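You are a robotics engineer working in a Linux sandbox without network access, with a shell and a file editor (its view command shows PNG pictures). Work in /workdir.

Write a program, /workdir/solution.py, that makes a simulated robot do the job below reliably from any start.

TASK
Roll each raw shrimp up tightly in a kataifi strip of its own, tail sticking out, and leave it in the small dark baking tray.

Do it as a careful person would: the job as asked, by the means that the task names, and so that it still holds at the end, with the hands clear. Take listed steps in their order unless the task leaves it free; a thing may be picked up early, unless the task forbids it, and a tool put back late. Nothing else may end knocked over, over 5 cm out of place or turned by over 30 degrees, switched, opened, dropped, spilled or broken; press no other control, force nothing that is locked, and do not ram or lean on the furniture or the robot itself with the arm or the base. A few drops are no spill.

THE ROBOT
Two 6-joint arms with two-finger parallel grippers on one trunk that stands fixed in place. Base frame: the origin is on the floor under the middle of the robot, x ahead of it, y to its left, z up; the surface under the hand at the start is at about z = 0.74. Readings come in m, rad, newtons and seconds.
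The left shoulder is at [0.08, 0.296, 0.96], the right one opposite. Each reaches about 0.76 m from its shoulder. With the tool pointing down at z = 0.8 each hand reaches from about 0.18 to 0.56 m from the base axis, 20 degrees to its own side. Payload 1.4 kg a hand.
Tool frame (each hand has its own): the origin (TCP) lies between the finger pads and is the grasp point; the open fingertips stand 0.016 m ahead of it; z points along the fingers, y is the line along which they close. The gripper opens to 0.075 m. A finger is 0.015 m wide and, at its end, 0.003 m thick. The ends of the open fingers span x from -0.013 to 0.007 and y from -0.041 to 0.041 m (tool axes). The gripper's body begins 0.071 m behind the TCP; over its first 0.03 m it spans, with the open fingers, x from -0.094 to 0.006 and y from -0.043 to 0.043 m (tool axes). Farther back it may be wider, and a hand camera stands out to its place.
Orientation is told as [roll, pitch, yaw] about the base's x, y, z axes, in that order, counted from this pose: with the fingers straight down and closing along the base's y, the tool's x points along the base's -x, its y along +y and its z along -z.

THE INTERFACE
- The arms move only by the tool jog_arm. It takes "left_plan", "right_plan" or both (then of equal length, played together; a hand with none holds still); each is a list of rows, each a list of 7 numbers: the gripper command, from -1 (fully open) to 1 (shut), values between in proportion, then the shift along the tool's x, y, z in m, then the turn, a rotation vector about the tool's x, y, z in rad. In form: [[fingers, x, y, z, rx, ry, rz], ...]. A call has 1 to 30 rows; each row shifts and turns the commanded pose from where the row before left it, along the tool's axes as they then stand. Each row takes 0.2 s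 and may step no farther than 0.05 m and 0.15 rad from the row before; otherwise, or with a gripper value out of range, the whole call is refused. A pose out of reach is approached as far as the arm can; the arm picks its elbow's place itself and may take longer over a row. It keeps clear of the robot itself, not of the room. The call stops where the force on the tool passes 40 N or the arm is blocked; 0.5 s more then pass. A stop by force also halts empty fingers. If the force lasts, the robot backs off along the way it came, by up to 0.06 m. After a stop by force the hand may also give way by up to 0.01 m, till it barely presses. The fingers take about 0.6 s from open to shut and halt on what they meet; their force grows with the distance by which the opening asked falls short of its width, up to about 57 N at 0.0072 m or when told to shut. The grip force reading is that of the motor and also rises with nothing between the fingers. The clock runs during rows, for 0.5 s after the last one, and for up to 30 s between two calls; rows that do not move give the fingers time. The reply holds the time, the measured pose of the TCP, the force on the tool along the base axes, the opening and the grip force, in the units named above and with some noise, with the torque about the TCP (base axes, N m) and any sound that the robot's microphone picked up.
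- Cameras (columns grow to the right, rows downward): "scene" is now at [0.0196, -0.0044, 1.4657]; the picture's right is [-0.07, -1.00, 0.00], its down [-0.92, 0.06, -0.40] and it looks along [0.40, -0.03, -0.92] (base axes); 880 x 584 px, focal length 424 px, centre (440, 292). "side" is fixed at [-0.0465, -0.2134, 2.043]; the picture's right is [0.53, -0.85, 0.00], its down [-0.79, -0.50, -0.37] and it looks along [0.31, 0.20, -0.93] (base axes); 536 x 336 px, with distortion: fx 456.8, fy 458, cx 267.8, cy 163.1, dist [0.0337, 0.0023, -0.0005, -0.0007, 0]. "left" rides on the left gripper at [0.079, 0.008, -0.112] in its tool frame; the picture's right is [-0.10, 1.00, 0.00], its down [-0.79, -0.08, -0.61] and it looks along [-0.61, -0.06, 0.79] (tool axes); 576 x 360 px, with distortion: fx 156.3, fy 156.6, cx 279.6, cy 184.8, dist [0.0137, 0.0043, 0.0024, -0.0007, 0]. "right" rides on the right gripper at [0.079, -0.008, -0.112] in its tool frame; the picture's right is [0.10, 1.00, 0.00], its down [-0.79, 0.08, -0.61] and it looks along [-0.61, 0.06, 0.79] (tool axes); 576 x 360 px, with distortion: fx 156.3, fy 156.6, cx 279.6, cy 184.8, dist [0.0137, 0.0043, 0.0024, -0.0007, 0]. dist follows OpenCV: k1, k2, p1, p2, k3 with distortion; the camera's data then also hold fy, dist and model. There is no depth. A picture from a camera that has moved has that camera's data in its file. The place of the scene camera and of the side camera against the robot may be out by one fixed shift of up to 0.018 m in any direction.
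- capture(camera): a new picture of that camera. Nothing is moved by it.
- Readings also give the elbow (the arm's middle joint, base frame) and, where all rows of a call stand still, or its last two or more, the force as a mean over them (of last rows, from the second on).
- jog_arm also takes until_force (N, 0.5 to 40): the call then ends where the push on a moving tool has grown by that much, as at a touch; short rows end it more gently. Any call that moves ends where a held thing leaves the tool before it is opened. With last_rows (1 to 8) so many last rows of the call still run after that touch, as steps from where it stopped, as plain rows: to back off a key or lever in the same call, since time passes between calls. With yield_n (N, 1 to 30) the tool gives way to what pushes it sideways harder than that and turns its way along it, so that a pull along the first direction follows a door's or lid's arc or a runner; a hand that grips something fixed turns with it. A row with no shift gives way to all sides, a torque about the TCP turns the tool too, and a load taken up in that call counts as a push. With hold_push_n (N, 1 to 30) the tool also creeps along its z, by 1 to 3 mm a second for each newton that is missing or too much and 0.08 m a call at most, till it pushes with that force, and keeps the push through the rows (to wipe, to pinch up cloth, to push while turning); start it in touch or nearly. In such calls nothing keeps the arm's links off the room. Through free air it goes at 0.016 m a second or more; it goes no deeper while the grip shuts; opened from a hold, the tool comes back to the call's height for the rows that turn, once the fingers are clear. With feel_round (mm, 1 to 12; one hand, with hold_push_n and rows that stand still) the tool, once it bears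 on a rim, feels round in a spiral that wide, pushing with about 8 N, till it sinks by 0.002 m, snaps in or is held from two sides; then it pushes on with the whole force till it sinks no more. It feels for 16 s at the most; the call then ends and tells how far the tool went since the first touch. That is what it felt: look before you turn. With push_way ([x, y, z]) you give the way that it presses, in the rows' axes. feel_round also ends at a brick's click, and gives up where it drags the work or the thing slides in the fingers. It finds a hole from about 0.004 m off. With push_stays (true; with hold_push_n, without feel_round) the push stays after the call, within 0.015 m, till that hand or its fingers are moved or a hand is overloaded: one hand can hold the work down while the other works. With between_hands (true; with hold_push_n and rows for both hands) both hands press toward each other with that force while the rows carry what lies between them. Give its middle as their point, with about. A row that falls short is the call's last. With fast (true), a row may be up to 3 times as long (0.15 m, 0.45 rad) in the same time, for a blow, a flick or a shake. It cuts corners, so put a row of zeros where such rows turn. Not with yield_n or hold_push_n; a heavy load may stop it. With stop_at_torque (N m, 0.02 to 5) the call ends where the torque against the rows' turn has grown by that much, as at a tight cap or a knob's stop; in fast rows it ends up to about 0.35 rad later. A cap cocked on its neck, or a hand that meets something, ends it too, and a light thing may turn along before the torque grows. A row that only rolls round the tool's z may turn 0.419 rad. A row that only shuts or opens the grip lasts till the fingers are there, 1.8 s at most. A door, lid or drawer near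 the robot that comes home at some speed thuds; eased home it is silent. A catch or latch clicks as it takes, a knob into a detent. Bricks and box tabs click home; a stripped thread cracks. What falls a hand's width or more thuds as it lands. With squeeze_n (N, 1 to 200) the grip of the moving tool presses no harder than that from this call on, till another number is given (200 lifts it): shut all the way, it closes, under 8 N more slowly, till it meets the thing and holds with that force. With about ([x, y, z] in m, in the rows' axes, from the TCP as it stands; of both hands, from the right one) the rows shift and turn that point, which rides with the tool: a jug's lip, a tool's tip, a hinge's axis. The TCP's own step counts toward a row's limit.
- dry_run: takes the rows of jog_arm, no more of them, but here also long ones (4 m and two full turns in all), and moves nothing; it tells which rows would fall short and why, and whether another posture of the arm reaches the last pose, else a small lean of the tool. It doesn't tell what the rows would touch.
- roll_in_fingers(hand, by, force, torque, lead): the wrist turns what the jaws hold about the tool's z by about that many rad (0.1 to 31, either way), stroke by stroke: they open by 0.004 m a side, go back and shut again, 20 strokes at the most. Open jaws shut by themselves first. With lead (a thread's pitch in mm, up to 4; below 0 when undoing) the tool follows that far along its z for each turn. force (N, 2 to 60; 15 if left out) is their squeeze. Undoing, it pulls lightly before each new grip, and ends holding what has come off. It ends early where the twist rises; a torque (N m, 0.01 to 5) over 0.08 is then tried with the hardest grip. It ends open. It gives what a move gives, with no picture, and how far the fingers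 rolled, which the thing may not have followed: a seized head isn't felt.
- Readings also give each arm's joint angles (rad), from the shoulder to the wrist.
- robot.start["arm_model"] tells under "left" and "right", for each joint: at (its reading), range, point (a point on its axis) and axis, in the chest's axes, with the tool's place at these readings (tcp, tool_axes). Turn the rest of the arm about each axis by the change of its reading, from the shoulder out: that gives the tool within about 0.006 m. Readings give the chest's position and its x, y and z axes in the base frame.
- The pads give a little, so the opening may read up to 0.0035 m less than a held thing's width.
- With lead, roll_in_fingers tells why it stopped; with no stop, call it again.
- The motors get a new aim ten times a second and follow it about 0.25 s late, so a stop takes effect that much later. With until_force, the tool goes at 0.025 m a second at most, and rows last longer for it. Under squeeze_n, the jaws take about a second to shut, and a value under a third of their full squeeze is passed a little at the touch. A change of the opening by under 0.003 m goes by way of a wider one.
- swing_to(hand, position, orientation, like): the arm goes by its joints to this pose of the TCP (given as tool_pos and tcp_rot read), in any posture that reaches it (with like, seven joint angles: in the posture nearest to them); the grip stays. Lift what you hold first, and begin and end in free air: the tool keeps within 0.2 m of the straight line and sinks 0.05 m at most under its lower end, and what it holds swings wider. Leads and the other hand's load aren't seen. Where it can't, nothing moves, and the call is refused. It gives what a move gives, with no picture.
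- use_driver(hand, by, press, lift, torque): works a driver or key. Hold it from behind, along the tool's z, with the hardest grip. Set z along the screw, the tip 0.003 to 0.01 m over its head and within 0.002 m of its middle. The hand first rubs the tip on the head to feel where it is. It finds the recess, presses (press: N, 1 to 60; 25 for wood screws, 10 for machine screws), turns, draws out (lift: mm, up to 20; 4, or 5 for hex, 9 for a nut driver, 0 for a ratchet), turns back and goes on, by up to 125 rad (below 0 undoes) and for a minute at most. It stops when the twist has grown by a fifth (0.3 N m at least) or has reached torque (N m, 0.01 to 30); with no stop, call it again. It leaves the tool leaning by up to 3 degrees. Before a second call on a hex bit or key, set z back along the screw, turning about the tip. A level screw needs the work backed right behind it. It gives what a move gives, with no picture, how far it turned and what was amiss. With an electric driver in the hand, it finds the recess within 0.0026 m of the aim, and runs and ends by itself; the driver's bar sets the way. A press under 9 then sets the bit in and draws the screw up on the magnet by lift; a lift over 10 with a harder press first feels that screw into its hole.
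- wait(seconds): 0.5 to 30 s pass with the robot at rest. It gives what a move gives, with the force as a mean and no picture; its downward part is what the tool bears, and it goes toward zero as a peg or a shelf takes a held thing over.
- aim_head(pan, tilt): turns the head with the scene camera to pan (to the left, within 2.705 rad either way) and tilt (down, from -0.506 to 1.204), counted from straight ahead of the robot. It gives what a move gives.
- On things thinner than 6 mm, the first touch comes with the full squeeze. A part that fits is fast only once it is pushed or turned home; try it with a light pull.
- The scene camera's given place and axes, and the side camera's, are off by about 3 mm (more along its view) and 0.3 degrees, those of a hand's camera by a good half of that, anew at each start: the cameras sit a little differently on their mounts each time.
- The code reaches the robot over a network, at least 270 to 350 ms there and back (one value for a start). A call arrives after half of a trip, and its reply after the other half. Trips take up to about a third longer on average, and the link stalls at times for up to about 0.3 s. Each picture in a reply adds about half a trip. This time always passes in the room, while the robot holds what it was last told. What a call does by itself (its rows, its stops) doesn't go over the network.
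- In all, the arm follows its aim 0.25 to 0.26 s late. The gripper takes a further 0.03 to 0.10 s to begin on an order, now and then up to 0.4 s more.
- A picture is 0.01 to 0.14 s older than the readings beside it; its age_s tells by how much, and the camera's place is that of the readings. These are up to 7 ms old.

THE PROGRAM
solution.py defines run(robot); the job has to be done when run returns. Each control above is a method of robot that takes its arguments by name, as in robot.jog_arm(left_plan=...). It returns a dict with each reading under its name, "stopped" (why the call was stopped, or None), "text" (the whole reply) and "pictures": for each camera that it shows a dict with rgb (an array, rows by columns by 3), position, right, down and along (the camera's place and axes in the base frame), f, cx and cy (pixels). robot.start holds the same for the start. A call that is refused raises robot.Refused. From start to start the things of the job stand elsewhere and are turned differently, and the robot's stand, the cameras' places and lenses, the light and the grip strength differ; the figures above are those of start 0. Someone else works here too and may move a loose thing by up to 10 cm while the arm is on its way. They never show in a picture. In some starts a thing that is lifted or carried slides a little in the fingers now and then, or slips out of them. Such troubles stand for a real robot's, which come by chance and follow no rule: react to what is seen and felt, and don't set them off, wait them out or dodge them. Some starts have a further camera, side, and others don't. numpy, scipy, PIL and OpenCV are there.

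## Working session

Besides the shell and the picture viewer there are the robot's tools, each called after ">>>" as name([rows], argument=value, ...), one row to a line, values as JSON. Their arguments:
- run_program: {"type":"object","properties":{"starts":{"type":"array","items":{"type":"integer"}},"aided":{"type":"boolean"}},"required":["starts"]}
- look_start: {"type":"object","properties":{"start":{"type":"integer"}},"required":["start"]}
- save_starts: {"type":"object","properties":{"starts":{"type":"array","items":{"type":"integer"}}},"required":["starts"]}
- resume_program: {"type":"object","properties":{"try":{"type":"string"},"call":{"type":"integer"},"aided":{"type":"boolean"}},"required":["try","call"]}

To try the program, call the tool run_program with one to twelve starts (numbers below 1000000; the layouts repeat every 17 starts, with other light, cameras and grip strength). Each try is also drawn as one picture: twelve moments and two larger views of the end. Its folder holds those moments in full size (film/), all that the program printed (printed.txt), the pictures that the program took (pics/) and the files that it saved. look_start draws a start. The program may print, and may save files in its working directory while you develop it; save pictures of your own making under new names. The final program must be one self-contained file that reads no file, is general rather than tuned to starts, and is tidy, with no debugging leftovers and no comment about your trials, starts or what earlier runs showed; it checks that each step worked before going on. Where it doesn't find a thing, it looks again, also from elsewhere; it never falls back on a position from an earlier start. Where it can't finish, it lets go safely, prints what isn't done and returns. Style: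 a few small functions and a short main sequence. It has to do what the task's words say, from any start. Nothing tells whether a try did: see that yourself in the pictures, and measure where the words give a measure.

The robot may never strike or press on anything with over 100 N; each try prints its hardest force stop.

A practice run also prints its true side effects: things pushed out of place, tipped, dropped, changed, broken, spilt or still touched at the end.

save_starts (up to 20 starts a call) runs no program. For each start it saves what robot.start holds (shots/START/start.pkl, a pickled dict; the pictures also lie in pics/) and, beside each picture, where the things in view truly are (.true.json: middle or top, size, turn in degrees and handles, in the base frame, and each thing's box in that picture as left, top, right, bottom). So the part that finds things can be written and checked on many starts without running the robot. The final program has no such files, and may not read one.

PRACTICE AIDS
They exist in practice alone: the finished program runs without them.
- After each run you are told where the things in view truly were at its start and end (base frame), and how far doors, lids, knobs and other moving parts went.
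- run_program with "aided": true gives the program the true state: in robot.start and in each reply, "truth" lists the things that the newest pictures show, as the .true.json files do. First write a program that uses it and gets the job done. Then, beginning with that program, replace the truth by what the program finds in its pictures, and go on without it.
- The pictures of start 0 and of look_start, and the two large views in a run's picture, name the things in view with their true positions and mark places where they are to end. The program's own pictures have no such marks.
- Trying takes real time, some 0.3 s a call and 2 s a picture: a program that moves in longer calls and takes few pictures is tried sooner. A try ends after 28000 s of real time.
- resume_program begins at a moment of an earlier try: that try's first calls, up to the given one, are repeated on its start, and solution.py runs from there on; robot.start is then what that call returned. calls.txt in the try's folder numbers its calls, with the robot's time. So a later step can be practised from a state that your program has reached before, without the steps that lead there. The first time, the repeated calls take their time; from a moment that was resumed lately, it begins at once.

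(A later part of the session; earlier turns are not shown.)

```bash
cd /workdir; for n in 0 3 4 5; do echo "== $n"; cat runs/034_start$n/log.txt | cut -c1-150; done
```

```text
== 0
{'rolls': (0,), 'gap': 0.001, 'lift': 0.001, 'press': 0, 'done': 0.012, 'cycles': 24}
cal left 577 [-0.6  0.1  0.3  0.7 -0.6  0.9] [3.3 4.9 0.2] high -0.2 [0.2  0.28 4.49]
cal right 559 [-0.5 -0.1  0.2 -0.6  0.5  1.4] [-1.7  7.9 -0.4] high 2.0 [0.2  0.3  4.55]
way -1 t73
pick left [-36.   0.  10.] floor 0.5 w20.3
laid [ 81. -11.] w75 tip76,60 s83,-8,10 y5 a84 r81 o13 L150,14,-1
pick left [-86.   0.  10.] floor -0.9 w21.0
laid [75. -1.] w75 tip76,59 s77,3,13 y6 a81 r75 o1 L156,2,-1
pinch floor -0.5
held right -5 5 over-215 w2 tip10,3 s74,8,13 y6 a84 r67 o-0 L156,2,-1
STOP right stopped in row 5 (right hand): the held thing left the tool; the commanded pose is now the []
folded w75 tip75,57 s74,8,13 y6 a85 r61 o3 L156,2,-1
NONE roll 12
pinch floor -0.7
STOP right stopped in row 10 (right hand): the held thing left the tool; the commanded pose is now th []
held right -5 5 over-205 w4 tip10,3 s64,8,13 y6 a86 r57 o7 L156,2,-1
folded w74 tip76,59 s81,9,12 y4 a282 r26 o13 L140,1,-1
tray floor -2.1
carry right [-5.  0. 20. 10.] floor -0.6
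pinched w25 tip-0,11 s2,9,13 y0 a286 r24 o10 L141,-11,-0
over w25 tip28,21 s24,3,23 y-4 a314 r22 o9 L122,-22,16
left w60 tip28,47 s12,2,14 y-3 a274 r22 o7 L125,-20,15
c w+0 s19,-1 l134,-17 r13.5 T g21 z12 a274 L125,13 i8 o-13 y3
c w-7 s12,-5 l134,-12 r12.9 T g17 z12 a277 L123,13 i6 o-19 y-1
c w-3 s12,-5 l130,-10 r14.5 T g16 z13 a282 L120,13 i6 o-15 y0
c w-2 s10,-6 l128,-8 r14.3 T g15 z14 a288 L118,13 i6 o-18 y-2
c w-4 s7,-11 l128,-3 r12.7 T g15 z15 a295 L114,13 i5 o-13 y-1
c w-2 s9,-13 l122,-2 r14.3 T g13 z16 a305 L111,14 i5 o-20 y-5
c w-2 s8,-17 l121,2 r13.3 T g15 z16 a316 L109,13 i5 o-15 y-2
c w-1 s9,-15 l119,1 r13.7 T g15 z16 a325 L108,13 i5 o-12 y-0
c w-3 s9,-16 l118,2 r13.3 T g16 z17 a337 L105,13 i3 o-13 y-0
c w-3 s15,-15 l109,2 r13.7 T g20 z16 a7 L97,13 i4 o-7 y2
c w-6 s17,-12 l101,1 r13.3 T g21 z15 a35 L91,13 i3 o-3 y5
c w-0 s15,-10 l88,-2 r15.0 T g22 z14 a79 L77,13 i3 o-3 y6
c w-6 s14,-12 l85,1 r15.2 T g21 z15 a101 L73,13 i2 o-3 y5
c w-5 s9,-14 l83,4 r14.5 T g19 z15 a120 L68,13 i2 o1 y9
c w-4 s4,-11 l84,0 r14.3 T g18 z16 a133 L65,14 i2 o0 y10
c w-8 s7,-19 l78,8 r13.7 T g18 z16 a145 L61,13 i3 o-2 y6
c w-4 s14,-24 l67,9 r13.6 T g21 z16 a179 L54,13 i3 o-1 y10
c w-2 s14,-21 l59,8 r12.3 T g22 z16 a204 L45,13 i2 o-5 y10
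c w-2 s13,-17 l49,7 r14.3 T g19 z16 a241 L38,14 i1 o-6 y8
c w-0 s11,-16 l45,8 r15.7 T g20 z18 a276 L35,12 i-0 o-8 y11
c w-4 s10,-12 l43,8 r15.0 T g19 z19 a283 L32,12 i-1 o-12 y5
c w-4 s5,-11 l45,8 r15.0 T g18 z19 a290 L32,10 i-1 o-12 y2
c w-7 s3,-13 l41,12 r14.8 T g18 z21 a305 L29,10 i0 o-10 y7
NONE roll 66
STUCK the roll is not to be seen in the tray
== 3
{'rolls': (0,), 'gap': -0.002, 'lift': 0.002, 'press': 0.001, 'done': 0.012, 'cycles': 24}
cal left 569 [-0.2  0.2  0.3  4.8  1.4 -3.3] [9.3 2.2 1. ] high 0.3 [0.19 0.28 4.52]
cal right 562 [-0.5  0.   0.1 -0.9  0.8  0.7] [ 7.2  3.7 -0.6] high 0.5 [0.12 0.24 4.59]
way -1 t77
STOP left  ["w 1 (row 1: the arm would meet the robot's body; short by 0.004 m and 0.017 rad)"]
STOP left  ["w 1 (row 1: the arm would meet the robot's body; short by 0.007 m and 0.035 rad)"]
STOP left  ["w 1 (row 1: the arm would meet the robot's body; short by 0.006 m and 0.017 rad)"]
pick left [140.   0.  -5.] floor 58.4 w38.6
pick left [95.  0. 10.] floor 0.5 w20.7
laid [98. -2.] w75 tip79,58 s110,-5,13 y10 a83 r96 o4 L134,5,-1
pick left [-84.   0.  10.] floor 1.2 w20.7
laid [71. -1.] w75 tip72,59 s83,-6,13 y3 a80 r70 o4 L160,5,-1
pinch floor -0.5
STOP right stopped in row 10 (right hand): the held thing left the tool; the commanded pose is now th []
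held right -5 5 over-217 w3 tip11,3 s83,-0,13 y3 a84 r69 o4 L159,5,-1
folded w75 tip70,58 s83,-0,13 y0 a257 r19 o15 L158,5,-1
tray floor -2.6
carry right [-5.  0. 20. 10.] floor -1.0
pinched w27 tip-1,10 s7,-2,14 y4 a268 r15 o16 L161,-9,0
over w28 tip24,22 s24,3,30 y-5 a301 r16 o14 L153,-21,16
left w60 tip26,47 s13,2,16 y4 a275 r16 o17 L153,-19,15
c w-2 s13,0 l165,-27 r13.5 T g16 z13 a275 L152,12 i16 o-30 y-4
c w-5 s9,-8 l158,-13 r14.5 T g15 z12 a296 L149,6 i17 o-25 y-5
c w-8 s6,-9 l158,-10 r13.3 T g14 z13 a301 L148,1 i18 o-21 y-5
c w-7 s12,-16 l149,-2 r13.7 T g15 z12 a297 L144,1 i18 o-9 y-1
c w-4 s10,-22 l142,3 r14.5 T g14 z14 a343 L138,1 i17 o-13 y-2
c w-5 s11,-24 l134,5 r13.3 T g17 z15 a8 L128,1 i15 o-3 y3
c w-4 s19,-12 l117,-7 r13.9 T g24 z14 a68 L113,1 i11 o-9 y2
c w-7 s11,-16 l109,2 r13.9 T g21 z14 a113 L102,1 i10 o-3 y3
c w-5 s13,-17 l92,3 r14.7 T g18 z15 a170 L88,1 i9 o-6 y3
c w-3 s13,-18 l77,5 r14.5 T g17 z14 a224 L75,1 i8 o-9 y4
c w-3 s13,-17 l66,6 r15.8 T g19 z16 a270 L61,1 i8 o-11 y4
c w-4 s9,-19 l58,10 r14.7 T g16 z19 a320 L51,1 i7 o-13 y4
c w-5 s13,-14 l48,7 r13.9 T g21 z19 a330 L40,1 i9 o-15 y2
c w-6 s12,-8 l24,-2 r14.2 T g24 z19 a59 L14,1 i7 o-13 y6
c w-3 s8,-10 l24,-3 r16.2 T g21 z18 a117 L2,1 i7 o-12 y1
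c w-6 s13,-11 l20,-1 r15.2 T g24 z14 a172 L-16,4 i6 o-12 y6
c w-4 s9,-10 l22,-1 r14.5 T g21 z14 a184 L-23,8 i6 o-13 y7
c w-2 s8,6 l26,-15 r16.2 T g21 z14 a208 L-23,18 i6 o-13 y8
c w-9 s17,-8 l23,3 r16.8 T g19 z15 a280 L-1,36 i6 o-10 y3
c w-3 s10,-9 l29,4 r16.0 T g17 z17 a298 L11,34 i4 o-17 y4
c w+0 s1,-12 l48,3 r15.8 T g17 z19 a333 L33,5 i6 o-21 y11
c w-12 s18,-17 l36,15 r14.8 T g27 z18 a30 L27,2 i6 o-13 y13
NONE roll 63
STUCK the roll is not to be seen in the tray
== 4
{'rolls': (0,), 'gap': 0.001, 'lift': 0.001, 'press': 0, 'done': 0.012, 'cycles': 24}
cal left 578 [-0.4 -0.1 -0.1  0.6  1.6  2.9] [11.7 -1.2 -0.3] high 1.3 [0.23 0.28 4.57]
cal right 581 [-0.5  0.   0.1  2.5 -0.4 -2.7] [16.   2.5 -0.6] high 1.8 [0.19 0.28 4.36]
way -1 t73
pick left [-68.   0.  10.] floor 2.1 w0.0
pick left [90.  0. 10.] floor -3.0 w20.5
laid [77. -4.] w75 tip75,60 s92,-7,12 y4 a81 r74 o2 L156,3,-1
pinch floor -1.1
held right -5 5 over-216 w3 tip11,2 s91,-2,12 y4 a85 r68 o4 L156,3,-1
folded w75 tip77,57 s91,-1,13 y2 a246 r23 o8 L155,3,-1
tray floor -1.7
carry right [-5.  0. 20. 10.] floor -1.1
pinched w25 tip-2,11 s15,1,13 y1 a289 r21 o9 L155,-3,0
over w26 tip29,20 s32,14,23 y-2 a310 r21 o8 L148,-14,12
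left w60 tip27,46 s12,12,15 y-2 a285 r24 o6 L155,-12,15
c w-2 s13,-5 l164,-13 r13.5 T g17 z13 a285 L155,14 i7 o-5 y3
c w-5 s13,-6 l157,-10 r14.8 T g16 z13 a291 L151,11 i10 o-12 y-1
c w-6 s11,-11 l151,3 r13.4 T g17 z13 a298 L147,2 i13 o-7 y-2
c w-5 s10,-11 l146,5 r13.1 T g15 z13 a307 L143,1 i11 o-8 y-2
c w-4 s10,-13 l141,8 r13.1 T g17 z15 a330 L138,1 i9 o-2 y1
c w-4 s15,-15 l131,10 r13.1 T g21 z16 a4 L129,1 i9 o9 y5
c w-4 s10,-16 l129,12 r13.5 T g18 z16 a20 L125,1 i9 o15 y9
c w-5 s12,-11 l124,8 r12.9 T g20 z16 a39 L120,1 i7 o11 y8
c w-4 s15,-8 l113,4 r13.7 T g22 z14 a90 L109,1 i5 o5 y7
c w-1 s12,-9 l105,5 r15.1 T g20 z13 a124 L101,1 i3 o-1 y4
c w-2 s12,-12 l96,9 r15.1 T g19 z14 a154 L93,1 i4 o-3 y4
c w-4 s11,-12 l90,10 r14.1 T g18 z15 a177 L85,1 i3 o1 y7
c w-6 s11,-12 l84,10 r13.5 T g19 z15 a206 L79,1 i3 o-1 y7
c w-2 s11,-11 l75,9 r14.1 T g19 z16 a241 L70,1 i4 o1 y9
c w-1 s13,-9 l66,9 r14.7 T g19 z16 a267 L61,1 i4 o0 y9
c w-2 s13,-7 l58,7 r16.0 T g18 z17 a288 L53,1 i3 o-4 y8
c w-1 s10,-9 l52,11 r16.2 T g18 z20 a322 L44,1 i2 o-4 y9
c w-5 s10,-9 l45,13 r15.1 T g21 z20 a348 L35,1 i1 o-5 y9
c w-3 s16,-6 l36,11 r15.2 T g27 z21 a1 L26,1 i1 o-10 y6
c w-1 s12,-5 l27,5 r15.4 T g23 z21 a29 L16,1 i0 o-9 y9
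c w-1 s13,2 l24,-5 r15.1 T g25 z19 a67 L5,1 i2 o-8 y5
c w-4 s17,-1 l21,-6 r16.8 T g28 z15 a118 L-8,1 i2 o-7 y3
c w+0 s13,1 l21,-7 r16.0 T g23 z14 a147 L-15,4 i0 o-8 y3
c w-0 s16,0 l21,-6 r16.2 T g23 z13 a179 L-20,14 i0 o-8 y6
STUCK the strip does not wind up
== 5
{'rolls': (0,), 'gap': -0.002, 'lift': 0.001, 'press': 0, 'done': 0.012, 'cycles': 24}
cal left 589 [-0.7  0.1  0.4 -1.1 -1.2 -1. ] [ -2.6 -10.7  -0.3] high 0.2 [0.23 0.28 4.57]
cal right 574 [-0.5  0.   0.2 -0.3 -0.2 -0.9] [-1.4 -5.5  0.5] high 3.2 [0.23 0.3  4.49]
way -1 t75
pick left [73.  0. 10.] floor -7.2 w21.0
pick right [-3.  0. 10.] floor 0.4 w20.5
laid [71.  1.] w75 tip71,60 s72,-8,13 y-5 a80 r72 o-2 L158,-3,-1
pinch floor -1.1
held right -5 5 over-216 w3 tip11,3 s73,-10,13 y-5 a82 r67 o-1 L158,-2,-1
folded w75 tip71,59 s73,-10,13 y-5 a260 r23 o-5 L158,-2,-1
tray floor -1.5
carry right [-5.  0. 20. 10.] floor -0.9
pinched w25 tip-0,10 s-0,-4,13 y0 a295 r18 o-3 L160,12,-0
over w26 tip26,20 s37,-2,22 y-2 a311 r18 o-4 L149,-12,16
left w60 tip26,47 s23,-3,14 y-1 a294 r18 o-4 L157,-17,15
c w-0 s11,-8 l169,-10 r13.5 T g15 z13 a294 L157,14 i3 o12 y-1
c w-8 s10,-15 l161,1 r13.9 T g16 z13 a299 L151,12 i0 o13 y-1
c w-8 s6,-16 l154,8 r13.1 T g15 z14 a317 L144,1 i1 o6 y-3
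c w-7 s10,-16 l142,10 r12.5 T g19 z15 a357 L136,1 i-1 o-1 y-5
c w-3 s11,-11 l130,4 r13.5 T g20 z15 a44 L123,1 i-1 o-11 y-13
c w-2 s13,2 l117,-9 r13.9 T g23 z15 a78 L109,1 i-2 o10 y-6
c w-6 s8,-7 l107,3 r14.5 T g19 z13 a139 L98,1 i-2 o12 y-4
c w-4 s10,-5 l92,-0 r14.4 T g19 z12 a190 L85,1 i-3 o11 y-4
c w-5 s9,-5 l81,-1 r14.5 T g18 z14 a220 L76,1 i-5 o17 y2
c w-5 s11,-6 l69,-1 r14.9 T g17 z14 a260 L65,1 i-4 o21 y4
c w-8 s9,-6 l61,-3 r15.1 T g17 z16 a289 L53,1 i-3 o26 y1
c w-6 s6,-10 l53,-1 r15.2 T g16 z17 a323 L42,1 i-2 o27 y0
c w-5 s16,-8 l36,0 r15.3 T g25 z15 a36 L28,1 i-2 o29 y6
c w-4 s11,-2 l23,2 r15.5 T g22 z15 a95 L4,1 i-5 o26 y-1
c w-7 s12,-5 l22,-1 r16.0 T g21 z16 a132 L-9,4 i-5 o23 y9
c w-3 s14,-9 l20,2 r16.1 T g22 z15 a173 L-18,12 i-6 o22 y0
c w-0 s13,-14 l22,2 r15.3 T g20 z14 a214 L-16,22 i-5 o22 y-6
c w-3 s13,-4 l24,-4 r15.2 T g19 z13 a247 L-9,32 i-5 o20 y-3
c w-2 s12,-1 l25,-7 r16.8 T g17 z14 a270 L7,31 i-5 o25 y-3
c w-2 s6,-5 l47,-9 r16.3 T g16 z16 a289 L37,7 i-4 o28 y-2
STOP right stopped in row 8 (right hand): the arm was blocked (forearm on something outside); the com []
MISSED 50
c w+1 s7,-6 l42,-7 r16.3 T g16 z16 a289 L37,7 i-4 o28 y-2
STOP right stopped in row 9 (right hand): the arm was blocked; the commanded pose is now the measured []
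MISSED 50
c w+0 s6,-6 l47,-10 r16.3 T g16 z16 a289 L37,7 i-4 o28 y-2
c w-4 s5,-11 l45,1 r15.0 T g18 z17 a329 L35,7 i-4 o19 y-7
STOP right stopped in row 9 (right hand): the arm was blocked (forearm on something outside); the com []
MISSED 48
c w+2 s6,-11 l45,-2 r15.0 T g18 z17 a332 L35,7 i-4 o19 y-8
STOP right stopped in row 9 (right hand): the arm was blocked; the commanded pose is now the measured []
MISSED 48
STUCK the strip does not wind up
```

```bash
cd /workdir; for n in 1 2 6 7 8 10 11 12; do echo "== $n"; grep -v "^cal\|^tray fl\|^pinch fl" runs/034_start$n/log.txt | sed 's/^c //; s/ r1[0-9.]* T//; s/ w[0-9]* tip[-0-9,]*//' | cut -c1-110 | head -48; done
```

```text
== 1
{'rolls': (0,), 'gap': -0.002, 'lift': 0.001, 'press': 0, 'done': 0.012, 'cycles': 24}
way 1 t78
pick left [-88.   0.  10.] floor -3.5 w21.1
pick right [ 0.  0. 10.] floor -0.1 STOP right stopped in row 7 (right hand): the held thing left the tool; th
w0.0
pick left [45.  0. 10.] floor -1.3 w21.1
pick right [-9.  0. 10.] floor 14.0 w32.4
pick right [ 6.  0. 10.] floor 0.8 w20.2
laid [75.  6.] s79,9,13 y6 a79 r74 o-2 L157,-0,1
pick right [98.  0. 10.] floor -0.7 w20.5
laid [64.  3.] s67,5,13 y4 a77 r62 o2 L169,4,1
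held right -40 5 over18 s68,-2,13 y4 a90 r56 o2 L169,4,1
folded s68,-2,13 y4 a213 r25 o8 L169,4,1
carry right [-15.   0.  20.  10.] floor 1.0
pinched s2,1,12 y0 a182 r22 o6 L169,-12,-0
over s21,4,27 y0 a217 r21 o5 L140,9,-1
left s2,5,14 y0 a198 r22 o4 L163,6,7
w-2 s9,7 l172,1 g17 z13 a198 L163,6 i4 o5 y0
w-3 s26,-11 l155,23 g32 z13 a266 L144,10 i5 o-101 y-50
w+2 s19,-14 l146,23 g24 z13 a284 L142,8 i9 o-4 y-9
w-8 s6,-6 l148,3 g20 z13 a298 L138,1 i11 o9 y0
w+5 s-11,9 l148,-19 g15 z15 a307 L135,1 i9 o5 y4
w-17 s7,-3 l135,-8 g22 z12 a290 L128,1 i12 o-10 y-5
w-20 s19,6 l136,-16 g16 z14 a306 L130,1 i16 o3 y1
w-1 s3,12 l132,-17 g14 z16 a329 L123,1 i16 o6 y1
w+0 s17,2 l117,-8 g15 z15 a327 L120,1 i14 o3 y-1
w-0 s4,11 l124,-16 g13 z18 a353 L115,1 i14 o6 y1
w+6 s4,3 l111,-11 g13 z19 a7 L111,1 i14 o7 y2
w-7 s29,-11 l91,4 g38 z16 a97 L83,1 i14 o27 y13
w+1 s10,0 l77,-4 g24 z16 a148 L66,1 i15 o28 y14
w-6 s7,7 l59,-9 g17 z17 a222 L51,1 i19 o18 y3
w+0 s15,1 l36,-3 g20 z16 a300 L34,1 i17 o13 y-0
w+1 s15,4 l22,-4 g17 z18 a337 L22,1 i18 o15 y0
w-1 s9,8 l27,-8 g17 z17 a353 L19,1 i18 o16 y-3
w-0 s15,5 l20,-7 g18 z18 a19 L12,1 i17 o14 y-8
w+2 s8,11 l27,-10 g17 z18 a18 L12,1 i17 o14 y-8
w-2 s12,6 l25,-12 g22 z18 a42 L4,1 i16 o15 y-18
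w+0 s3,8 l37,-20 g24 z20 a64 L-8,1 i13 o13 y-28
MISSED 47
w+3 s-4,-0 l45,-14 g24 z18 a61 L-6,2 i15 o15 y-39
MISSED 48
w-0 s-2,-14 l41,-7 g30 z14 a76 L-11,4 i17 o17 y-56
MISSED 48
w-5 s44,-25 l39,3 g63 z13 a72 L-25,4 i17 o28 y-56
STUCK the strip does not wind up
== 2
{'rolls': (0,), 'gap': 0.001, 'lift': 0.002, 'press': 0.001, 'done': 0.012, 'cycles': 24}
way 1 t74
pick left [42. 10. 30.] floor -3.0 w20.5
pick right [-0.  0. 10.] floor 0.7 w20.5
laid [65.  4.] s71,3,13 y-3 a78 r68 o-2 L163,-0,1
held right -40 5 over18 s75,-3,13 y-2 a93 r62 o-3 L163,0,1
folded s74,-3,13 y-2 a204 r30 o-5 L164,0,1
carry right [-15.   0.  20.  10.] floor 1.3
pinched s8,5,12 y0 a164 r22 o-5 L159,13,-0
over s21,8,22 y0 a203 r24 o-3 L139,12,1
left s9,9,14 y0 a213 r26 o-3 L149,10,7
w+1 s21,8 l151,11 g27 z13 a213 L149,6 i3 o-7 y1
w-3 s11,12 l150,4 g18 z13 a288 L148,10 i3 o1 y3
w+3 s10,9 l144,2 g16 z13 a286 L146,1 i3 o-6 y-0
w-1 s6,12 l145,-3 g16 z13 a289 L144,1 i3 o-9 y-4
w+0 s6,13 l141,-4 g16 z13 a283 L141,1 i3 o-7 y-4
w-2 s9,14 l138,-6 g16 z13 a287 L139,1 i0 o-2 y-3
w-0 s5,12 l139,-4 g17 z12 a284 L137,1 i2 o-4 y-4
w-1 s7,13 l136,-5 g17 z13 a287 L135,1 i1 o-3 y-4
w+1 s8,14 l130,-8 g16 z12 a283 L132,1 i2 o2 y-3
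w-0 s6,17 l132,-11 g17 z12 a283 L130,1 i4 o11 y-0
w+0 s4,17 l132,-11 g16 z12 a282 L131,1 i2 o4 y-3
w-3 s3,15 l134,-9 g16 z13 a288 L129,1 i3 o11 y-1
w-4 s9,21 l127,-16 g16 z14 a288 L128,1 i3 o15 y0
w+1 s5,22 l130,-17 g15 z13 a286 L128,1 i3 o9 y-2
w-22 s28,24 l126,-20 g15 z15 a291 L127,1 i2 o14 y-1
w-6 s12,28 l123,-29 g12 z19 a306 L116,1 i1 o6 y-7
w-1 s5,28 l116,-24 g14 z19 a319 L111,1 i3 o19 y1
w+0 s23,26 l97,-22 g20 z20 a344 L104,1 i3 o27 y6
w-0 s12,18 l88,-11 g29 z14 a70 L76,1 i0 o18 y6
w+0 s13,19 l73,-15 g22 z13 a99 L68,1 i0 o18 y3
w-0 s11,19 l64,-16 g18 z13 a149 L59,1 i-0 o23 y6
w+1 s10,19 l51,-19 g17 z13 a187 L47,1 i-1 o22 y3
w-0 s22,21 l36,-22 g22 z14 a215 L40,1 i-2 o26 y9
w+0 s16,15 l20,-7 g16 z17 a265 L23,1 i-3 o25 y5
STUCK the strip does not wind up
== 6
{'rolls': (0,), 'gap': 0.001, 'lift': 0.002, 'press': 0.001, 'done': 0.012, 'cycles': 24}
way 1 t72
pick left [-100.    0.   10.] floor 5.6 w20.2
laid [67. 36.] s65,35,10 y3 a80 r65 o-40 L165,-39,1
pick left [-87.   0.  10.] floor -1.2 w20.3
NONE end 9
laid [55. -4.] s54,-5,13 y-2 a63 r27 o-4 L177,1,1
pick left [-93.   0.  10.] floor 1.6 w21.2
laid [40.  8.] s39,8,13 y-5 a71 r37 o-8 L165,-4,1
pick left [-93.   0.  10.] floor 4.1 w20.3
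pick left [ 2.  0. 10.] floor -0.2 w21.1
pick left [ 5.  0. 10.] floor 0.3 w20.7
pick left [ 5.  0. 10.] floor -0.1 w20.3
pick left [ 5.  0. 10.] floor 0.6 w20.5
pick left [ 5.  0. 10.] floor -0.0 w21.1
pick left [ 5.  0. 10.] floor 0.0 w21.2
pick left [ 8.  0. 10.] floor -0.1 w21.1
pick left [ 5.  0. 10.] floor 0.4 w20.9
STUCK the shrimp will not lie across its strip
== 7
{'rolls': (0,), 'gap': -0.002, 'lift': 0.002, 'press': 0.001, 'done': 0.012, 'cycles': 24}
way 1 t71
pick left [-45.   0.  10.] floor -6.8 w20.7
pick right [-2.  0. 10.] floor 0.4 w21.0
laid [64.  5.] s78,2,13 y-5 a78 r67 o-2 L164,-1,1
held right -40 5 over19 s82,-2,13 y-5 a93 r61 o-2 L164,-1,1
folded s83,-2,13 y-3 a167 r27 o-2 L163,-1,1
carry right [-15.   0.  20.  10.] floor 1.4
pinched s12,-1,11 y2 a183 r30 o-4 L163,16,-0
over s25,13,24 y2 a220 r28 o-3 L153,18,15
left s14,18,14 y4 a270 r32 o-3 L147,11,18
w-1 s19,8 l155,15 g24 z13 a284 L147,18 i7 o2 y5
w-3 s13,12 l149,4 g17 z13 a287 L148,7 i10 o3 y4
w-1 s9,16 l146,-0 g13 z16 a297 L144,4 i10 o-12 y-3
w-0 s1,17 l146,-5 g14 z17 a306 L139,4 i9 o-9 y-2
NONE roll 24
STUCK the roll is not to be seen in the tray
== 8
{'rolls': (0,), 'gap': 0.001, 'lift': 0.001, 'press': 0, 'done': 0.012, 'cycles': 24}
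way -1 t72
pick left [-123.    0.   10.] floor -4.7 w20.9
pick right [ 5.  0. 10.] floor 0.6 w20.5
laid [73.  2.] s81,12,13 y-2 a81 r73 o-3 L158,-1,-1
held right -5 5 over-213 s79,9,13 y-2 a84 r67 o-2 L158,-1,-1
folded s79,9,13 y-1 a270 r24 o-3 L158,-1,-1
carry right [-5.  0. 20. 10.] floor -0.1
pinched s5,14,13 y-3 a295 r18 o-7 L158,5,-1
over s26,11,23 y-8 a322 r16 o-9 L136,-15,0
left s10,9,13 y-8 a288 r18 o-6 L155,-13,12
w-0 s14,-15 l13,-3 g19 z12 a288 L155,11 i4 o-9 y-8
w-0 s17,-11 l9,-4 g19 z13 a286 L155,11 i4 o3 y-4
t269
== 10
{'rolls': (0,), 'gap': 0.001, 'lift': 0.002, 'press': 0.001, 'done': 0.012, 'cycles': 24}
way -1 t76
pick left [-60.   0.  10.] floor -5.0 w20.6
laid [49.  1.] s44,-7,13 y0 a74 r44 o-0 L164,-4,-1
pick left [-84.   0.  15.] floor 1.6 w21.1
laid [43. 16.] s40,4,11 y9 a75 r38 o-11 L168,-15,-1
pick left [-75.   0.  20.] floor 3.5 w20.5
laid [83.  5.] s79,-4,11 y-4 a83 r81 o-1 L124,-4,-1
pick left [-90.   0.  10.] floor 3.7 w20.7
laid [68. -1.] s62,-10,11 y-1 a81 r67 o3 L140,-2,-1
held right -5 5 over-193 s63,-5,11 y-1 a83 r60 o6 L140,-2,-1
folded s58,-4,11 y0 a209 r21 o6 L146,-3,-1
carry right [-5.  0. 20. 10.] floor -0.9
pinched s-2,2,11 y0 a192 r22 o-2 L149,1,-0
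over s38,1,26 y-6 a223 r21 o-4 L141,-25,15
left s21,2,13 y-5 a220 r24 o-4 L145,-21,12
w-3 s17,0 l5,-16 g21 z11 a220 L144,10 i-2 o-7 y6
t320
== 11
{'rolls': (0,), 'gap': -0.002, 'lift': 0.002, 'press': 0.001, 'done': 0.012, 'cycles': 24}
way 1 t73
pick left [-65.   0.  10.] floor -4.5 w20.9
pick right [10.  0. 10.] floor -0.2 w21.3
laid [68.  2.] s74,4,13 y3 a78 r69 o1 L162,1,1
held right -40 5 over16 s74,3,13 y3 a93 r62 o1 L162,1,1
folded s75,2,13 y4 a257 r25 o13 L161,1,1
carry right [-15.   0.  20.  10.] floor -0.4
pinched s7,-2,13 y0 a292 r20 o11 L158,-13,1
over s20,4,26 y-1 a313 r19 o9 L142,1,13
left s-1,2,14 y4 a268 r19 o10 L156,7,15
w-2 s7,5 l166,-1 g17 z12 a268 L156,14 i9 o-4 y-3
w-2 s9,5 l160,-3 g16 z13 a285 L153,12 i8 o-15 y-6
w+1 s7,14 l154,-16 g18 z13 a306 L147,8 i8 o-19 y-7
w+0 s4,9 l151,-11 g16 z13 a316 L147,2 i8 o-14 y-5
w-2 s7,9 l147,-12 g16 z14 a341 L145,2 i10 o-12 y-5
w+1 s7,11 l140,-13 g19 z15 a9 L138,2 i9 o-11 y-5
w+2 s5,6 l140,-7 g17 z15 a19 L136,2 i9 o-5 y-4
w+0 s5,6 l140,-8 g14 z16 a12 L137,2 i5 o-10 y-5
w-0 s22,5 l120,-7 g32 z13 a88 L117,2 i1 o-24 y-9
w+1 s10,8 l116,-10 g22 z13 a98 L111,2 i0 o-16 y-7
w-1 s8,6 l111,-7 g20 z13 a128 L105,2 i-1 o-11 y-6
w-0 s7,5 l104,-7 g18 z13 a156 L99,2 i-3 o-6 y-4
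w+2 s5,2 l94,-5 g17 z13 a187 L90,2 i-3 o-1 y-1
w-1 s4,5 l91,-8 g17 z14 a201 L87,2 i-2 o-3 y-3
w-2 s6,5 l88,-10 g16 z14 a207 L84,2 i-1 o-2 y-1
w+2 s3,4 l83,-8 g16 z15 a226 L78,2 i0 o-2 y-1
w-3 s10,-1 l74,-5 g16 z15 a245 L73,2 i0 o-3 y-0
w+2 s11,-6 l61,-0 g19 z16 a293 L60,2 i2 o-1 y2
w-0 s8,-6 l57,-1 g18 z17 a313 L54,2 i1 o-4 y4
w-2 s8,-1 l53,-5 g17 z18 a330 L49,2 i2 o-3 y5
w+0 s13,5 l40,-6 g25 z23 a26 L33,2 i0 o-6 y1
w+2 s18,2 l18,5 g30 z19 a74 L16,2 i1 o-5 y-2
w-1 s15,2 l14,3 g24 z18 a86 L13,2 i2 o-4 y-0
w+0 s14,3 l16,-1 g27 z17 a117 L5,1 i1 o-4 y1
STUCK the strip does not wind up
== 12
{'rolls': (0,), 'gap': 0.001, 'lift': 0.001, 'press': 0, 'done': 0.012, 'cycles': 24}
way 1 t74
pick left [55.  0. 10.] floor -4.3 w21.1
laid [68. -8.] s76,2,11 y7 a80 r70 o10 L161,10,1
pick left [-82.   0.  10.] floor 1.6 w20.7
laid [66. -2.] s71,10,13 y7 a78 r65 o1 L166,1,1
held right -40 5 over18 s72,10,13 y8 a90 r61 o1 L166,1,1
folded s73,10,13 y5 a251 r23 o14 L165,1,1
carry right [-15.   0.  20.  10.] floor 0.3
pinched s8,1,13 y-1 a291 r17 o12 L162,-23,1
over s21,-0,22 y-4 a311 r13 o12 L137,5,14
left s-4,-0,16 y8 a218 r18 o12 L152,6,13
w-3 s3,16 l164,-12 g16 z14 a218 L152,10 i10 o-15 y-7
w-4 s9,8 l156,-8 g16 z13 a229 L150,10 i14 o2 y-1
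w-0 s20,4 l140,-5 g23 z13 a228 L140,8 i14 o34 y13
w+0 s18,1 l141,-1 g25 z13 a234 L138,6 i15 o37 y13
w+1 s19,-1 l139,1 g26 z13 a233 L137,6 i15 o38 y13
w-1 s17,-2 l140,2 g23 z13 a228 L139,6 i13 o35 y11
w-1 s21,-1 l136,1 g27 z13 a231 L134,4 i14 o43 y15
w-1 s26,-7 l131,7 g30 z13 a259 L131,4 i17 o47 y13
w-0 s26,-8 l129,8 g29 z13 a261 L132,4 i17 o47 y12
w+0 s27,-10 l128,11 g28 z13 a258 L132,4 i20 o57 y15
w-0 s25,-11 l129,12 g29 z13 a255 L132,4 i18 o44 y8
w+0 s22,-10 l130,12 g27 z13 a258 L132,4 i19 o57 y13
w+0 s24,-13 l127,15 g27 z13 a257 L130,4 i18 o62 y15
w-0 s24,-12 l127,14 g29 z13 a256 L127,4 i14 o62 y18
w+0 s18,-11 l131,14 g24 z13 a272 L132,4 i12 o38 y7
w-2 s11,-5 l141,7 g17 z14 a273 L139,4 i8 o12 y-2
w+1 s9,-7 l138,9 g19 z13 a265 L135,4 i9 o19 y1
w+0 s13,-3 l133,5 g21 z13 a260 L132,4 i10 o19 y1
w-1 s17,-7 l128,10 g25 z13 a258 L127,4 i11 o21 y1
w+1 s14,-5 l130,8 g20 z13 a253 L131,4 i9 o16 y-1
w-1 s10,-9 l135,13 g18 z13 a248 L133,4 i9 o16 y-2
w+1 s14,-6 l129,9 g21 z13 a238 L129,4 i10 o13 y-3
w-0 s18,-8 l125,11 g27 z16 a298 L123,4 i10 o6 y-6
w+0 s16,-10 l127,14 g25 z16 a311 L124,5 i12 o19 y-1
STUCK the strip does not wind up
```

```bash
cd /workdir; ls dev/old dev/old2 | tr '\n' ' '; echo; ls runs | sed 's/_start/ /' | awk '{a[$1]=a[$1]" "$2} END{for(k in a)print k":"a[k]}' | sort | tr '\n' ';'; ls runs/034_start4 | grep -v pkl | tr '\n' ' '; cat runs/034_start4/calls.txt | sed -n 100,108p | cut -c1-150
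```

```text
dev/old: e1.py e10.py e11.py e12.py e13.py e14.py e15.py e16.py e17.py e18.py e19.py e2.py e20.py e21.py e22.py e23.py e3.py e4.py e5.py e6.py e7.py e8.py e9.py roll1.py  dev/old2: dbg.py e20.py e21.py e22.py e23.py p0_head.py p1_arm.py p1_arm_a.py p2_see_a.py p3_roll.py p3_roll_a.py roll1.py 
002: 4;003: 4;004: 1;005: 4;006: 12;007: 12;008: 12;009: 12;010: 0 13 15;011: 1 13 15;012: 0 10 13 15 2 7;013: 10 13 15 2 7;014: 12 13 15 4;015: 0 11 12 13 14 15 3 4;016: 12;017: 12;018: 12;019: 12;020: 12;021: 12;022: 11 12 15 28 29 32 46 63;023: 12;024: 12;025: 12;026: 12;027: 12;028: 12 15 29 32 46 49 63 66;029: 22 23 25 26 5 6 8 9;030: 12 15 23 24 29 32 6 7;031: 12 23 24 32 40 41 46 6;032: 0 1 10 11 12 13 16 2 3 4 5 8;033: 0 1 2 4 5 6 7;034: 0 1 10 11 12 2 3 4 5 6 7 8;calls.txt film film.png log.txt pics printed.txt solution.py 100 194.2 s jog_arm
101 196.0 s jog_arm
102 197.5 s jog_arm
103 198.9 s jog_arm
104 200.4 s jog_arm
105 201.9 s jog_arm
106 203.4 s jog_arm
107 204.9 s jog_arm
108 207.9 s jog_arm
```

```bash
cd /workdir; for i in 6 7 8 9 10 11 12 13 14 15 16 17 18 19 20; do echo "--e$i: $(wc -l < dev/old/e$i.py) $(grep -h '^ *#\|"""\|^def ' dev/old/e$i.py | cut -c1-90 | tr '\n' ' ' | cut -c1-260)"; done; for r in 016 017 018 019 020 021; do echo "== $r"; head -c 500 runs/${r}_start12/log.txt 2>/dev/null | tail -n +3| cut -c1-130 | head -4; done
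```

```text
--e6: 31 def run(robot):     # drag     # roll bare shrimp 
--e7: 31 def run(robot): 
--e8: 18 def run(robot): 
--e9: 62 def flap_far(b,h,P,u,s0,lean,sn): def flap_near(b,h,P,u,s0,lean,sn): def run(robot): 
--e10: 29 def run(robot): 
--e11: 32 def main(robot): 
--e12: 26 def main(robot): 
--e13: 24 def main(robot): 
--e14: 12 def main(robot): 
--e15: 61 def stroke_path(r,tilt,gamma,b0,b1): def tuck(a,lane,s): def remaining(a): return int(brief(a).split(' L')[1])/1000 def main(robot): 
--e16: 39 def pinch_far(a,lane): def carry(a,lane,at,tilt,s,r,sag): def relay(a,lane,r,hang,to,t0=0,t1=0): def main(robot): 
--e17: 9 def main(robot): 
--e18: 59 def unlimit(a): a.robot.jog_arm(**{a.name+'_plan':[[1-2*a.opening/OPEN]+[0.]*6]},squeeze_n def pinch_far(a,lane): def carry(a,lane,at,tilt,s,r,sag): def wipe_pinch(a,lane,half,tilt=0.0,low=0.005): def relay(a,lane,r,hang,to,depth,t1=0): def snug(a,lane): def g
--e19: 69 def unlimit(a): a.robot.jog_arm(**{a.name+'_plan':[[1-2*a.opening/OPEN]+[0.]*6]},squeeze_n def pinch_far(a,lane): def carry(a,lane,at,tilt,s,r,sag): def wipe_pinch(a,lane,half,tilt=0.0,low=0.005): def relay(a,lane,r,hang,to,depth,t1=0): def snug(a,lane): def g
--e20: 48 def snug(a,lane): def stroke_path(r,tilt,double,b0,b1): def remaining(a): return int(brief(a).split(' L')[1])/1000 def main(robot): 
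== 016
 w0 tip64,5 F1 s79 h15 y0 t48 a8 r13 L149
 w0 tip73,4 F2 s87 h16 y-2 t67 a37 r13 L141
 w0 tip82,4 F5 s96 h15 y-4 t72 a54 r13 L131
 w0 tip91,4 F7 s106 h15 y-4 t71 a53 r12 L130
== 017
b-110 w0 tip61,11 F0 s77 h15 y2 t45 a1 r13 L150
b-85 w0 tip65,16 F-2 s82 h15 y2 t60 a26 r12 L145
b-60 w0 tip72,21 F-0 s88 h16 y0 t78 a48 r13 L140
b-35 w0 tip80,24 F2 s94 h15 y0 t96 a74 r13 L134
== 018
top0 (108) w0 tip116,29 F4 s115 h13 y4 t167 a175 r14 L112
  chock w0 tip76,6 F2 s92 h15 y-2 t86 a58 r12 L136
top1 (131) w0 tip138,30 F4 s135 h12 y0 t141 a221 r15 L93
  chock w0 tip93,5 F8 s111 h14 y-3 t130 a109 r14 L117
== 019
B0 (96) w5 tip94,29 F3 s101 h14 y3 t120 a110 r13 L126 | F (107) w30 tip94,19 F3 s92 h14 y0 t72 a48 r13 L136
B1 (119) w0 tip115,29 F2 s122 h13 y0 t152 a149 r14 L106 | F (131) w30 tip143,35 F11 s130 h12 y0 t177 a185 r14 L98
B2 (143) w0 tip141,29 F1 s133 h13 y2 t165 a203 r14 L94 | F (155) w30 tip162,32 F5 s137 h13 y2 t151 a220 r12 L90
B3 (168) w0 tip160,27 F-2 s128 h13 y0 t176 a186
== 020
0 grip w25 tip64,14 F-0 s64 h13 y2 t1 a288 r18 L166 | turn w25 tip76,14 F1 s79 h17 y2 t44 a338 r15 L151 | top(95) w47 tip97,26 F8 
1 grip w26 tip88,16 F1 s86 h13 y0 t30 a256 r16 L147 | turn w26 tip81,13 F1 s84 h15 y6 t14 a311 r15 L149 | top(99) w46 tip133,40 F3
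== 021
top(131; 145,33) w18 tip147,34 F3 s135 h13 y4 t131 a245 r15 L92 | up w18 tip145,45 F-3 s122 h13 y0 t172 a175 r16 L106 | later w18 
top(181; 196,35) w18 tip197,36 F2 s184 h18 y4 t11 a64 r12 L43 | up w18 tip197,46 F-2 s129 h13 y3 t176 a202 r16 L98 | later w18 tip
top(190; 205,36) w18 tip205,36 F2 s
```

View /workdir/runs/034_start4/film.png

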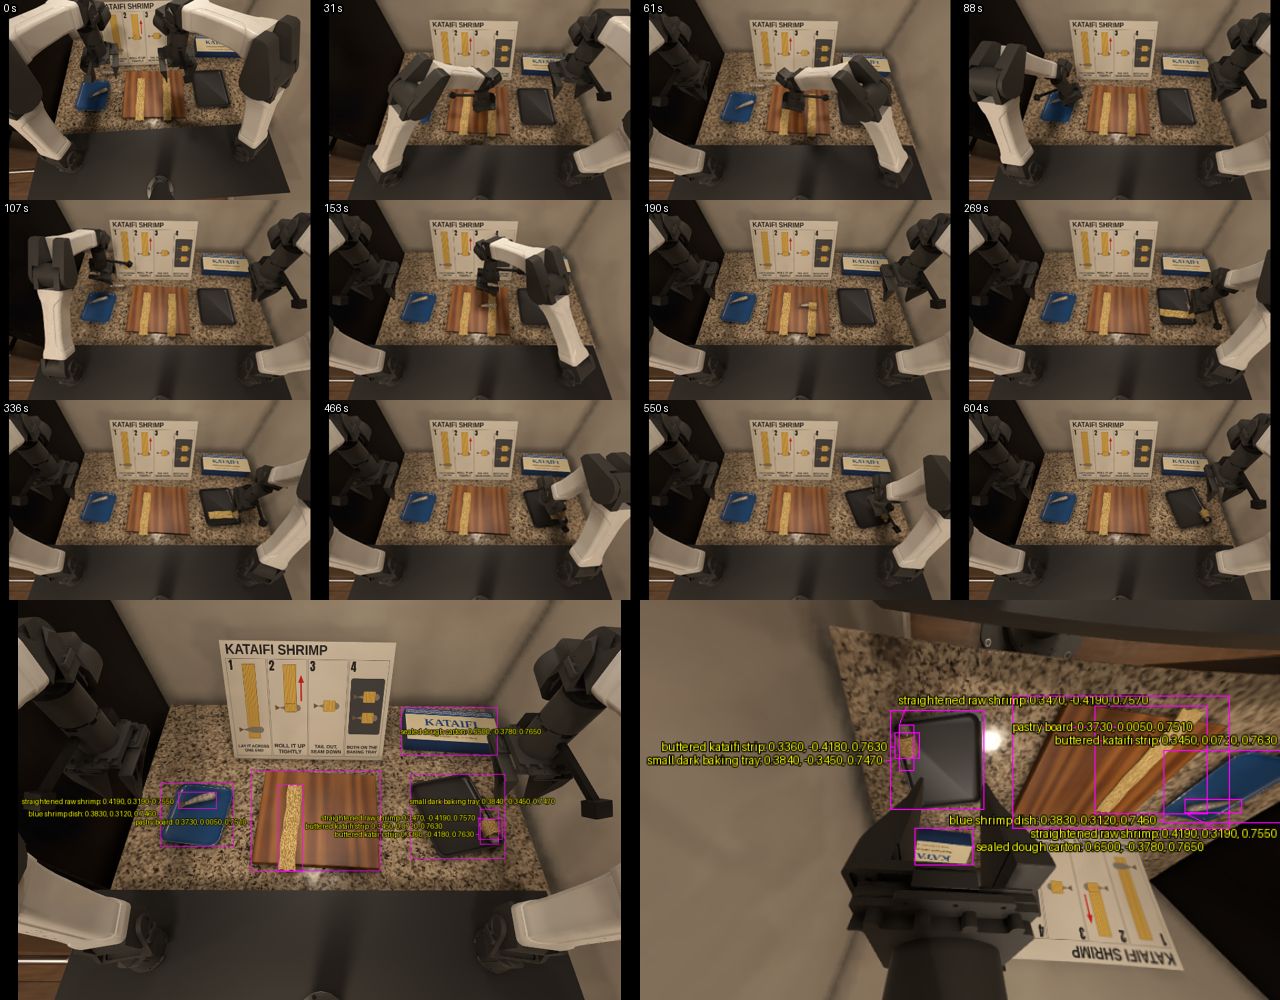

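```bash
cd /workdir; tail -n +3 runs/021_start12/log.txt | cut -c1-260 | head -8; echo; tail -n +3 runs/020_start12/log.txt | cut -c1-260 | head -6; echo; tail -n +2 runs/016_start12/log.txt | cut -c1-70 | head -16; cat dev/old/e20.py | sed -n 18,48p | cut -c1-230
```

```text
top(131; 145,33) w18 tip147,34 F3 s135 h13 y4 t131 a245 r15 L92 | up w18 tip145,45 F-3 s122 h13 y0 t172 a175 r16 L106 | later w18 tip145,45 F-3 s122 h13 y0 t172 a175 r16 L106
top(181; 196,35) w18 tip197,36 F2 s184 h18 y4 t11 a64 r12 L43 | up w18 tip197,46 F-2 s129 h13 y3 t176 a202 r16 L98 | later w18 tip197,46 F-2 s129 h13 y3 t176 a202 r16 L98
top(190; 205,36) w18 tip205,36 F2 s192 h18 y2 t11 a95 r12 L35 | up w18 tip205,47 F-2 s130 h14 y-2 t161 a191 r16 L98 | later w18 tip205,47 F-2 s128 h14 y-3 t154 a183 r17 L100
top(188; 203,36) w18 tip204,37 F2 s189 h18 y0 t9 a83 r12 L39 | up w18 tip202,45 F-2 s138 h13 y-6 t174 a209 r15 L90 | later w18 tip202,45 F-2 s132 h14 y-6 t156 a185 r16 L96

0 grip w25 tip64,14 F-0 s64 h13 y2 t1 a288 r18 L166 | turn w25 tip76,14 F1 s79 h17 y2 t44 a338 r15 L151 | top(95) w47 tip97,26 F8 s84 h12 y4 t23 a315 r13 L147 | catch w46 tip87,16 F10 s76 h13 y0 t27 a256 r18 L156
1 grip w26 tip88,16 F1 s86 h13 y0 t30 a256 r16 L147 | turn w26 tip81,13 F1 s84 h15 y6 t14 a311 r15 L149 | top(99) w46 tip133,40 F3 s108 h15 y8 t96 a50 r13 L124 | catch w47 tip92,15 F2 s88 h14 y9 t23 a320 r14 L144
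STOP left stopped in row 6 (left hand): the force on the tool passed its limit at 52 N (the readings are from after the stop); the commanded pose is now the measured one []
2 grip w27 tip92,15 F0 s91 h14 y8 t21 a324 r13 L141 | turn w25 tip89,14 F4 s93 h17 y0 t59 a359 r13 L139 | top(105) w48 tip122,37 F15 s103 h15 y4 t85 a35 r12 L129 | catch w48 tip98,32 F7 s86 h12 y6 t1 a316 r14 L147
STOP left stopped in row 8 (left hand): the force on the tool passed its limit at 54 N (the readings are from after the stop); the commanded pose is now the measured one []
3 grip w0 tip91,31 F-1 s95 h15 y8 t32 a351 r13 L139 | turn w0 tip131,-4 F23 s125 h18 y0 t122 a90 r9 L108 | top(79) w21 tip118,24 F5 s94 h15 y0 t46 a359 r11 L136 | catch w21 tip100,28 F10 s81 h13 y2 t13 a304 r11 L148

resumed [0.2975 0.173  0.761 ] [ 0.3  0.2 -0.4 -0.   0.3  0.4]  w39 ti
 w0 tip64,5 F1 s79 h15 y0 t48 a8 r13 L149
 w0 tip73,4 F2 s87 h16 y-2 t67 a37 r13 L141
 w0 tip82,4 F5 s96 h15 y-4 t72 a54 r13 L131
 w0 tip91,4 F7 s106 h15 y-4 t71 a53 r12 L130
 w0 tip102,4 F3 s116 h15 y-4 t72 a53 r12 L131
 w0 tip111,4 F4 s126 h15 y-4 t72 a53 r12 L130
 w0 tip122,4 F4 s136 h15 y-4 t72 a53 r12 L131
 w0 tip132,4 F10 s146 h15 y-4 t72 a52 r12 L131
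 w0 tip142,4 F8 s156 h15 y-4 t72 a53 r12 L131
back w0 tip108,5 F-2 s149 h15 y-6 t49 a24 r14 L138
    L,R,board,lanes,shr=setup(robot); a=L; calibrate(a,board); lane=LANE[0]=lanes[0]
    fetch_true(a,shr[0],lane,0.065); s=shrimp_at(robot,lane)
    for k in range(3):
        unlimit(a); held,tilt=scoop_end(a,lane,lane.over); a.grip(0)
        if a.width>0.0008: break
        a.grip(0.02); a.move(raised(a.place,0.04))
    fold_over(a,lane,held,tilt,rad(20),s); note(brief(a,'folded'))
    ang=int(brief(a).split(' a')[1].split()[0])
    if ang<200 and n: return
    snug(a,lane); tilt=rad(-15); caught=False
    for k in range(9):
        s=shrimp_at(robot,lane); left=remaining(a); r=0.013+0.0022*max(0,0.16-left)/0.09
        final=left<(0.035 if not double else 0.05); dbl=double or k==0
        g,run,p=stroke_path(r,tilt,dbl,rad(-108),rad(8 if dbl else 20))
        d=np.r_[0,np.cumsum(np.linalg.norm(np.diff(p,axis=0),axis=1))]; steps=[[],[0.007,0.011,0.016],[0.008,0.016,0.024]][flick]
        u=np.r_[np.linspace(0,d[-1]-sum(steps),int((d[-1]-sum(steps))/0.004)+1),d[-1]-sum(steps)+np.cumsum(steps)]
        p=np.c_[np.interp(u,d,p[:,0]),np.interp(u,d,p[:,1])]; path=[lane.hand(a,s+x,z,tilt) for x,z in p]
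        tipat=lane.local(a.place[:3])[0]
        if not caught or tipat>s+p[0,0]+0.008:
            a.move(raised(a.place,0.045-lane.local(a.place[:3])[2]),step=0.01); robot.wait(seconds=1); s=shrimp_at(robot,lane); path=[lane.hand(a,s+x,z,tilt) for x,z in p]; note('  anew')
            a.move(lane.hand(a,s+p[0,0]-0.008,0.045,tilt),opening=g,free=True); a.move(lane.hand(a,s+p[0,0]-0.006,p[0,1]+0.002,tilt),free=True,step=0.008)
        elif s+p[0,0]-tipat>0.004: a.move(lane.hand(a,s+p[0,0]-0.001,p[0,1],tilt),opening=g,step=0.004)
        e=s+run[-1]; x,z=s+p[-1,0],p[-1,1]; r+=0.001; ws=[g]*len(path); ahead=[0.0,0.008,0.014][flick]
        if final or not double:
            W=0.056; up=(W-g)/2*np.sin(-tilt); land=e-loss-r+W/2*np.cos(tilt)-(0.006 if dbl else 0)
            hop=[lane.hand(a,x+ahead+(W-g)/2,z+0.010+up,tilt),lane.hand(a,land,z+0.008+up,tilt),lane.hand(a,land,0.008+W/2*0.26,tilt)]; ws+=[W]*3
        else:
            land=e-loss-r-0.003-g/2; hop=[lane.hand(a,x+ahead,z+0.010,tilt),lane.hand(a,land,z+0.008,tilt),lane.hand(a,land,0.008+g/2*0.26,tilt)]; ws+=[g]*3
        a.move(*path,*hop,opening=ws,step=0.2,fast=True); c=brief(a,'')[1:].split(); robot.wait(seconds=1.5); note(k,'from %.0f to %.0f'%(s*1000,e*1000),'|',' '.join(c[1:4]),'|',brief(a,'')); quiet_snap(a,'catch%d'%k); caught=True
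        if final or abs(shrimp_at(robot,lane)-e)>0.08: break
    s=shrimp_at(robot,lane); a.move(lane.around(a,s+0.002,r,tilt,0.003),opening=2*r+0.012,step=0.003); a.grip(0,4); note(brief(a,'pinched')); quiet_snap(a,'pinched')
```

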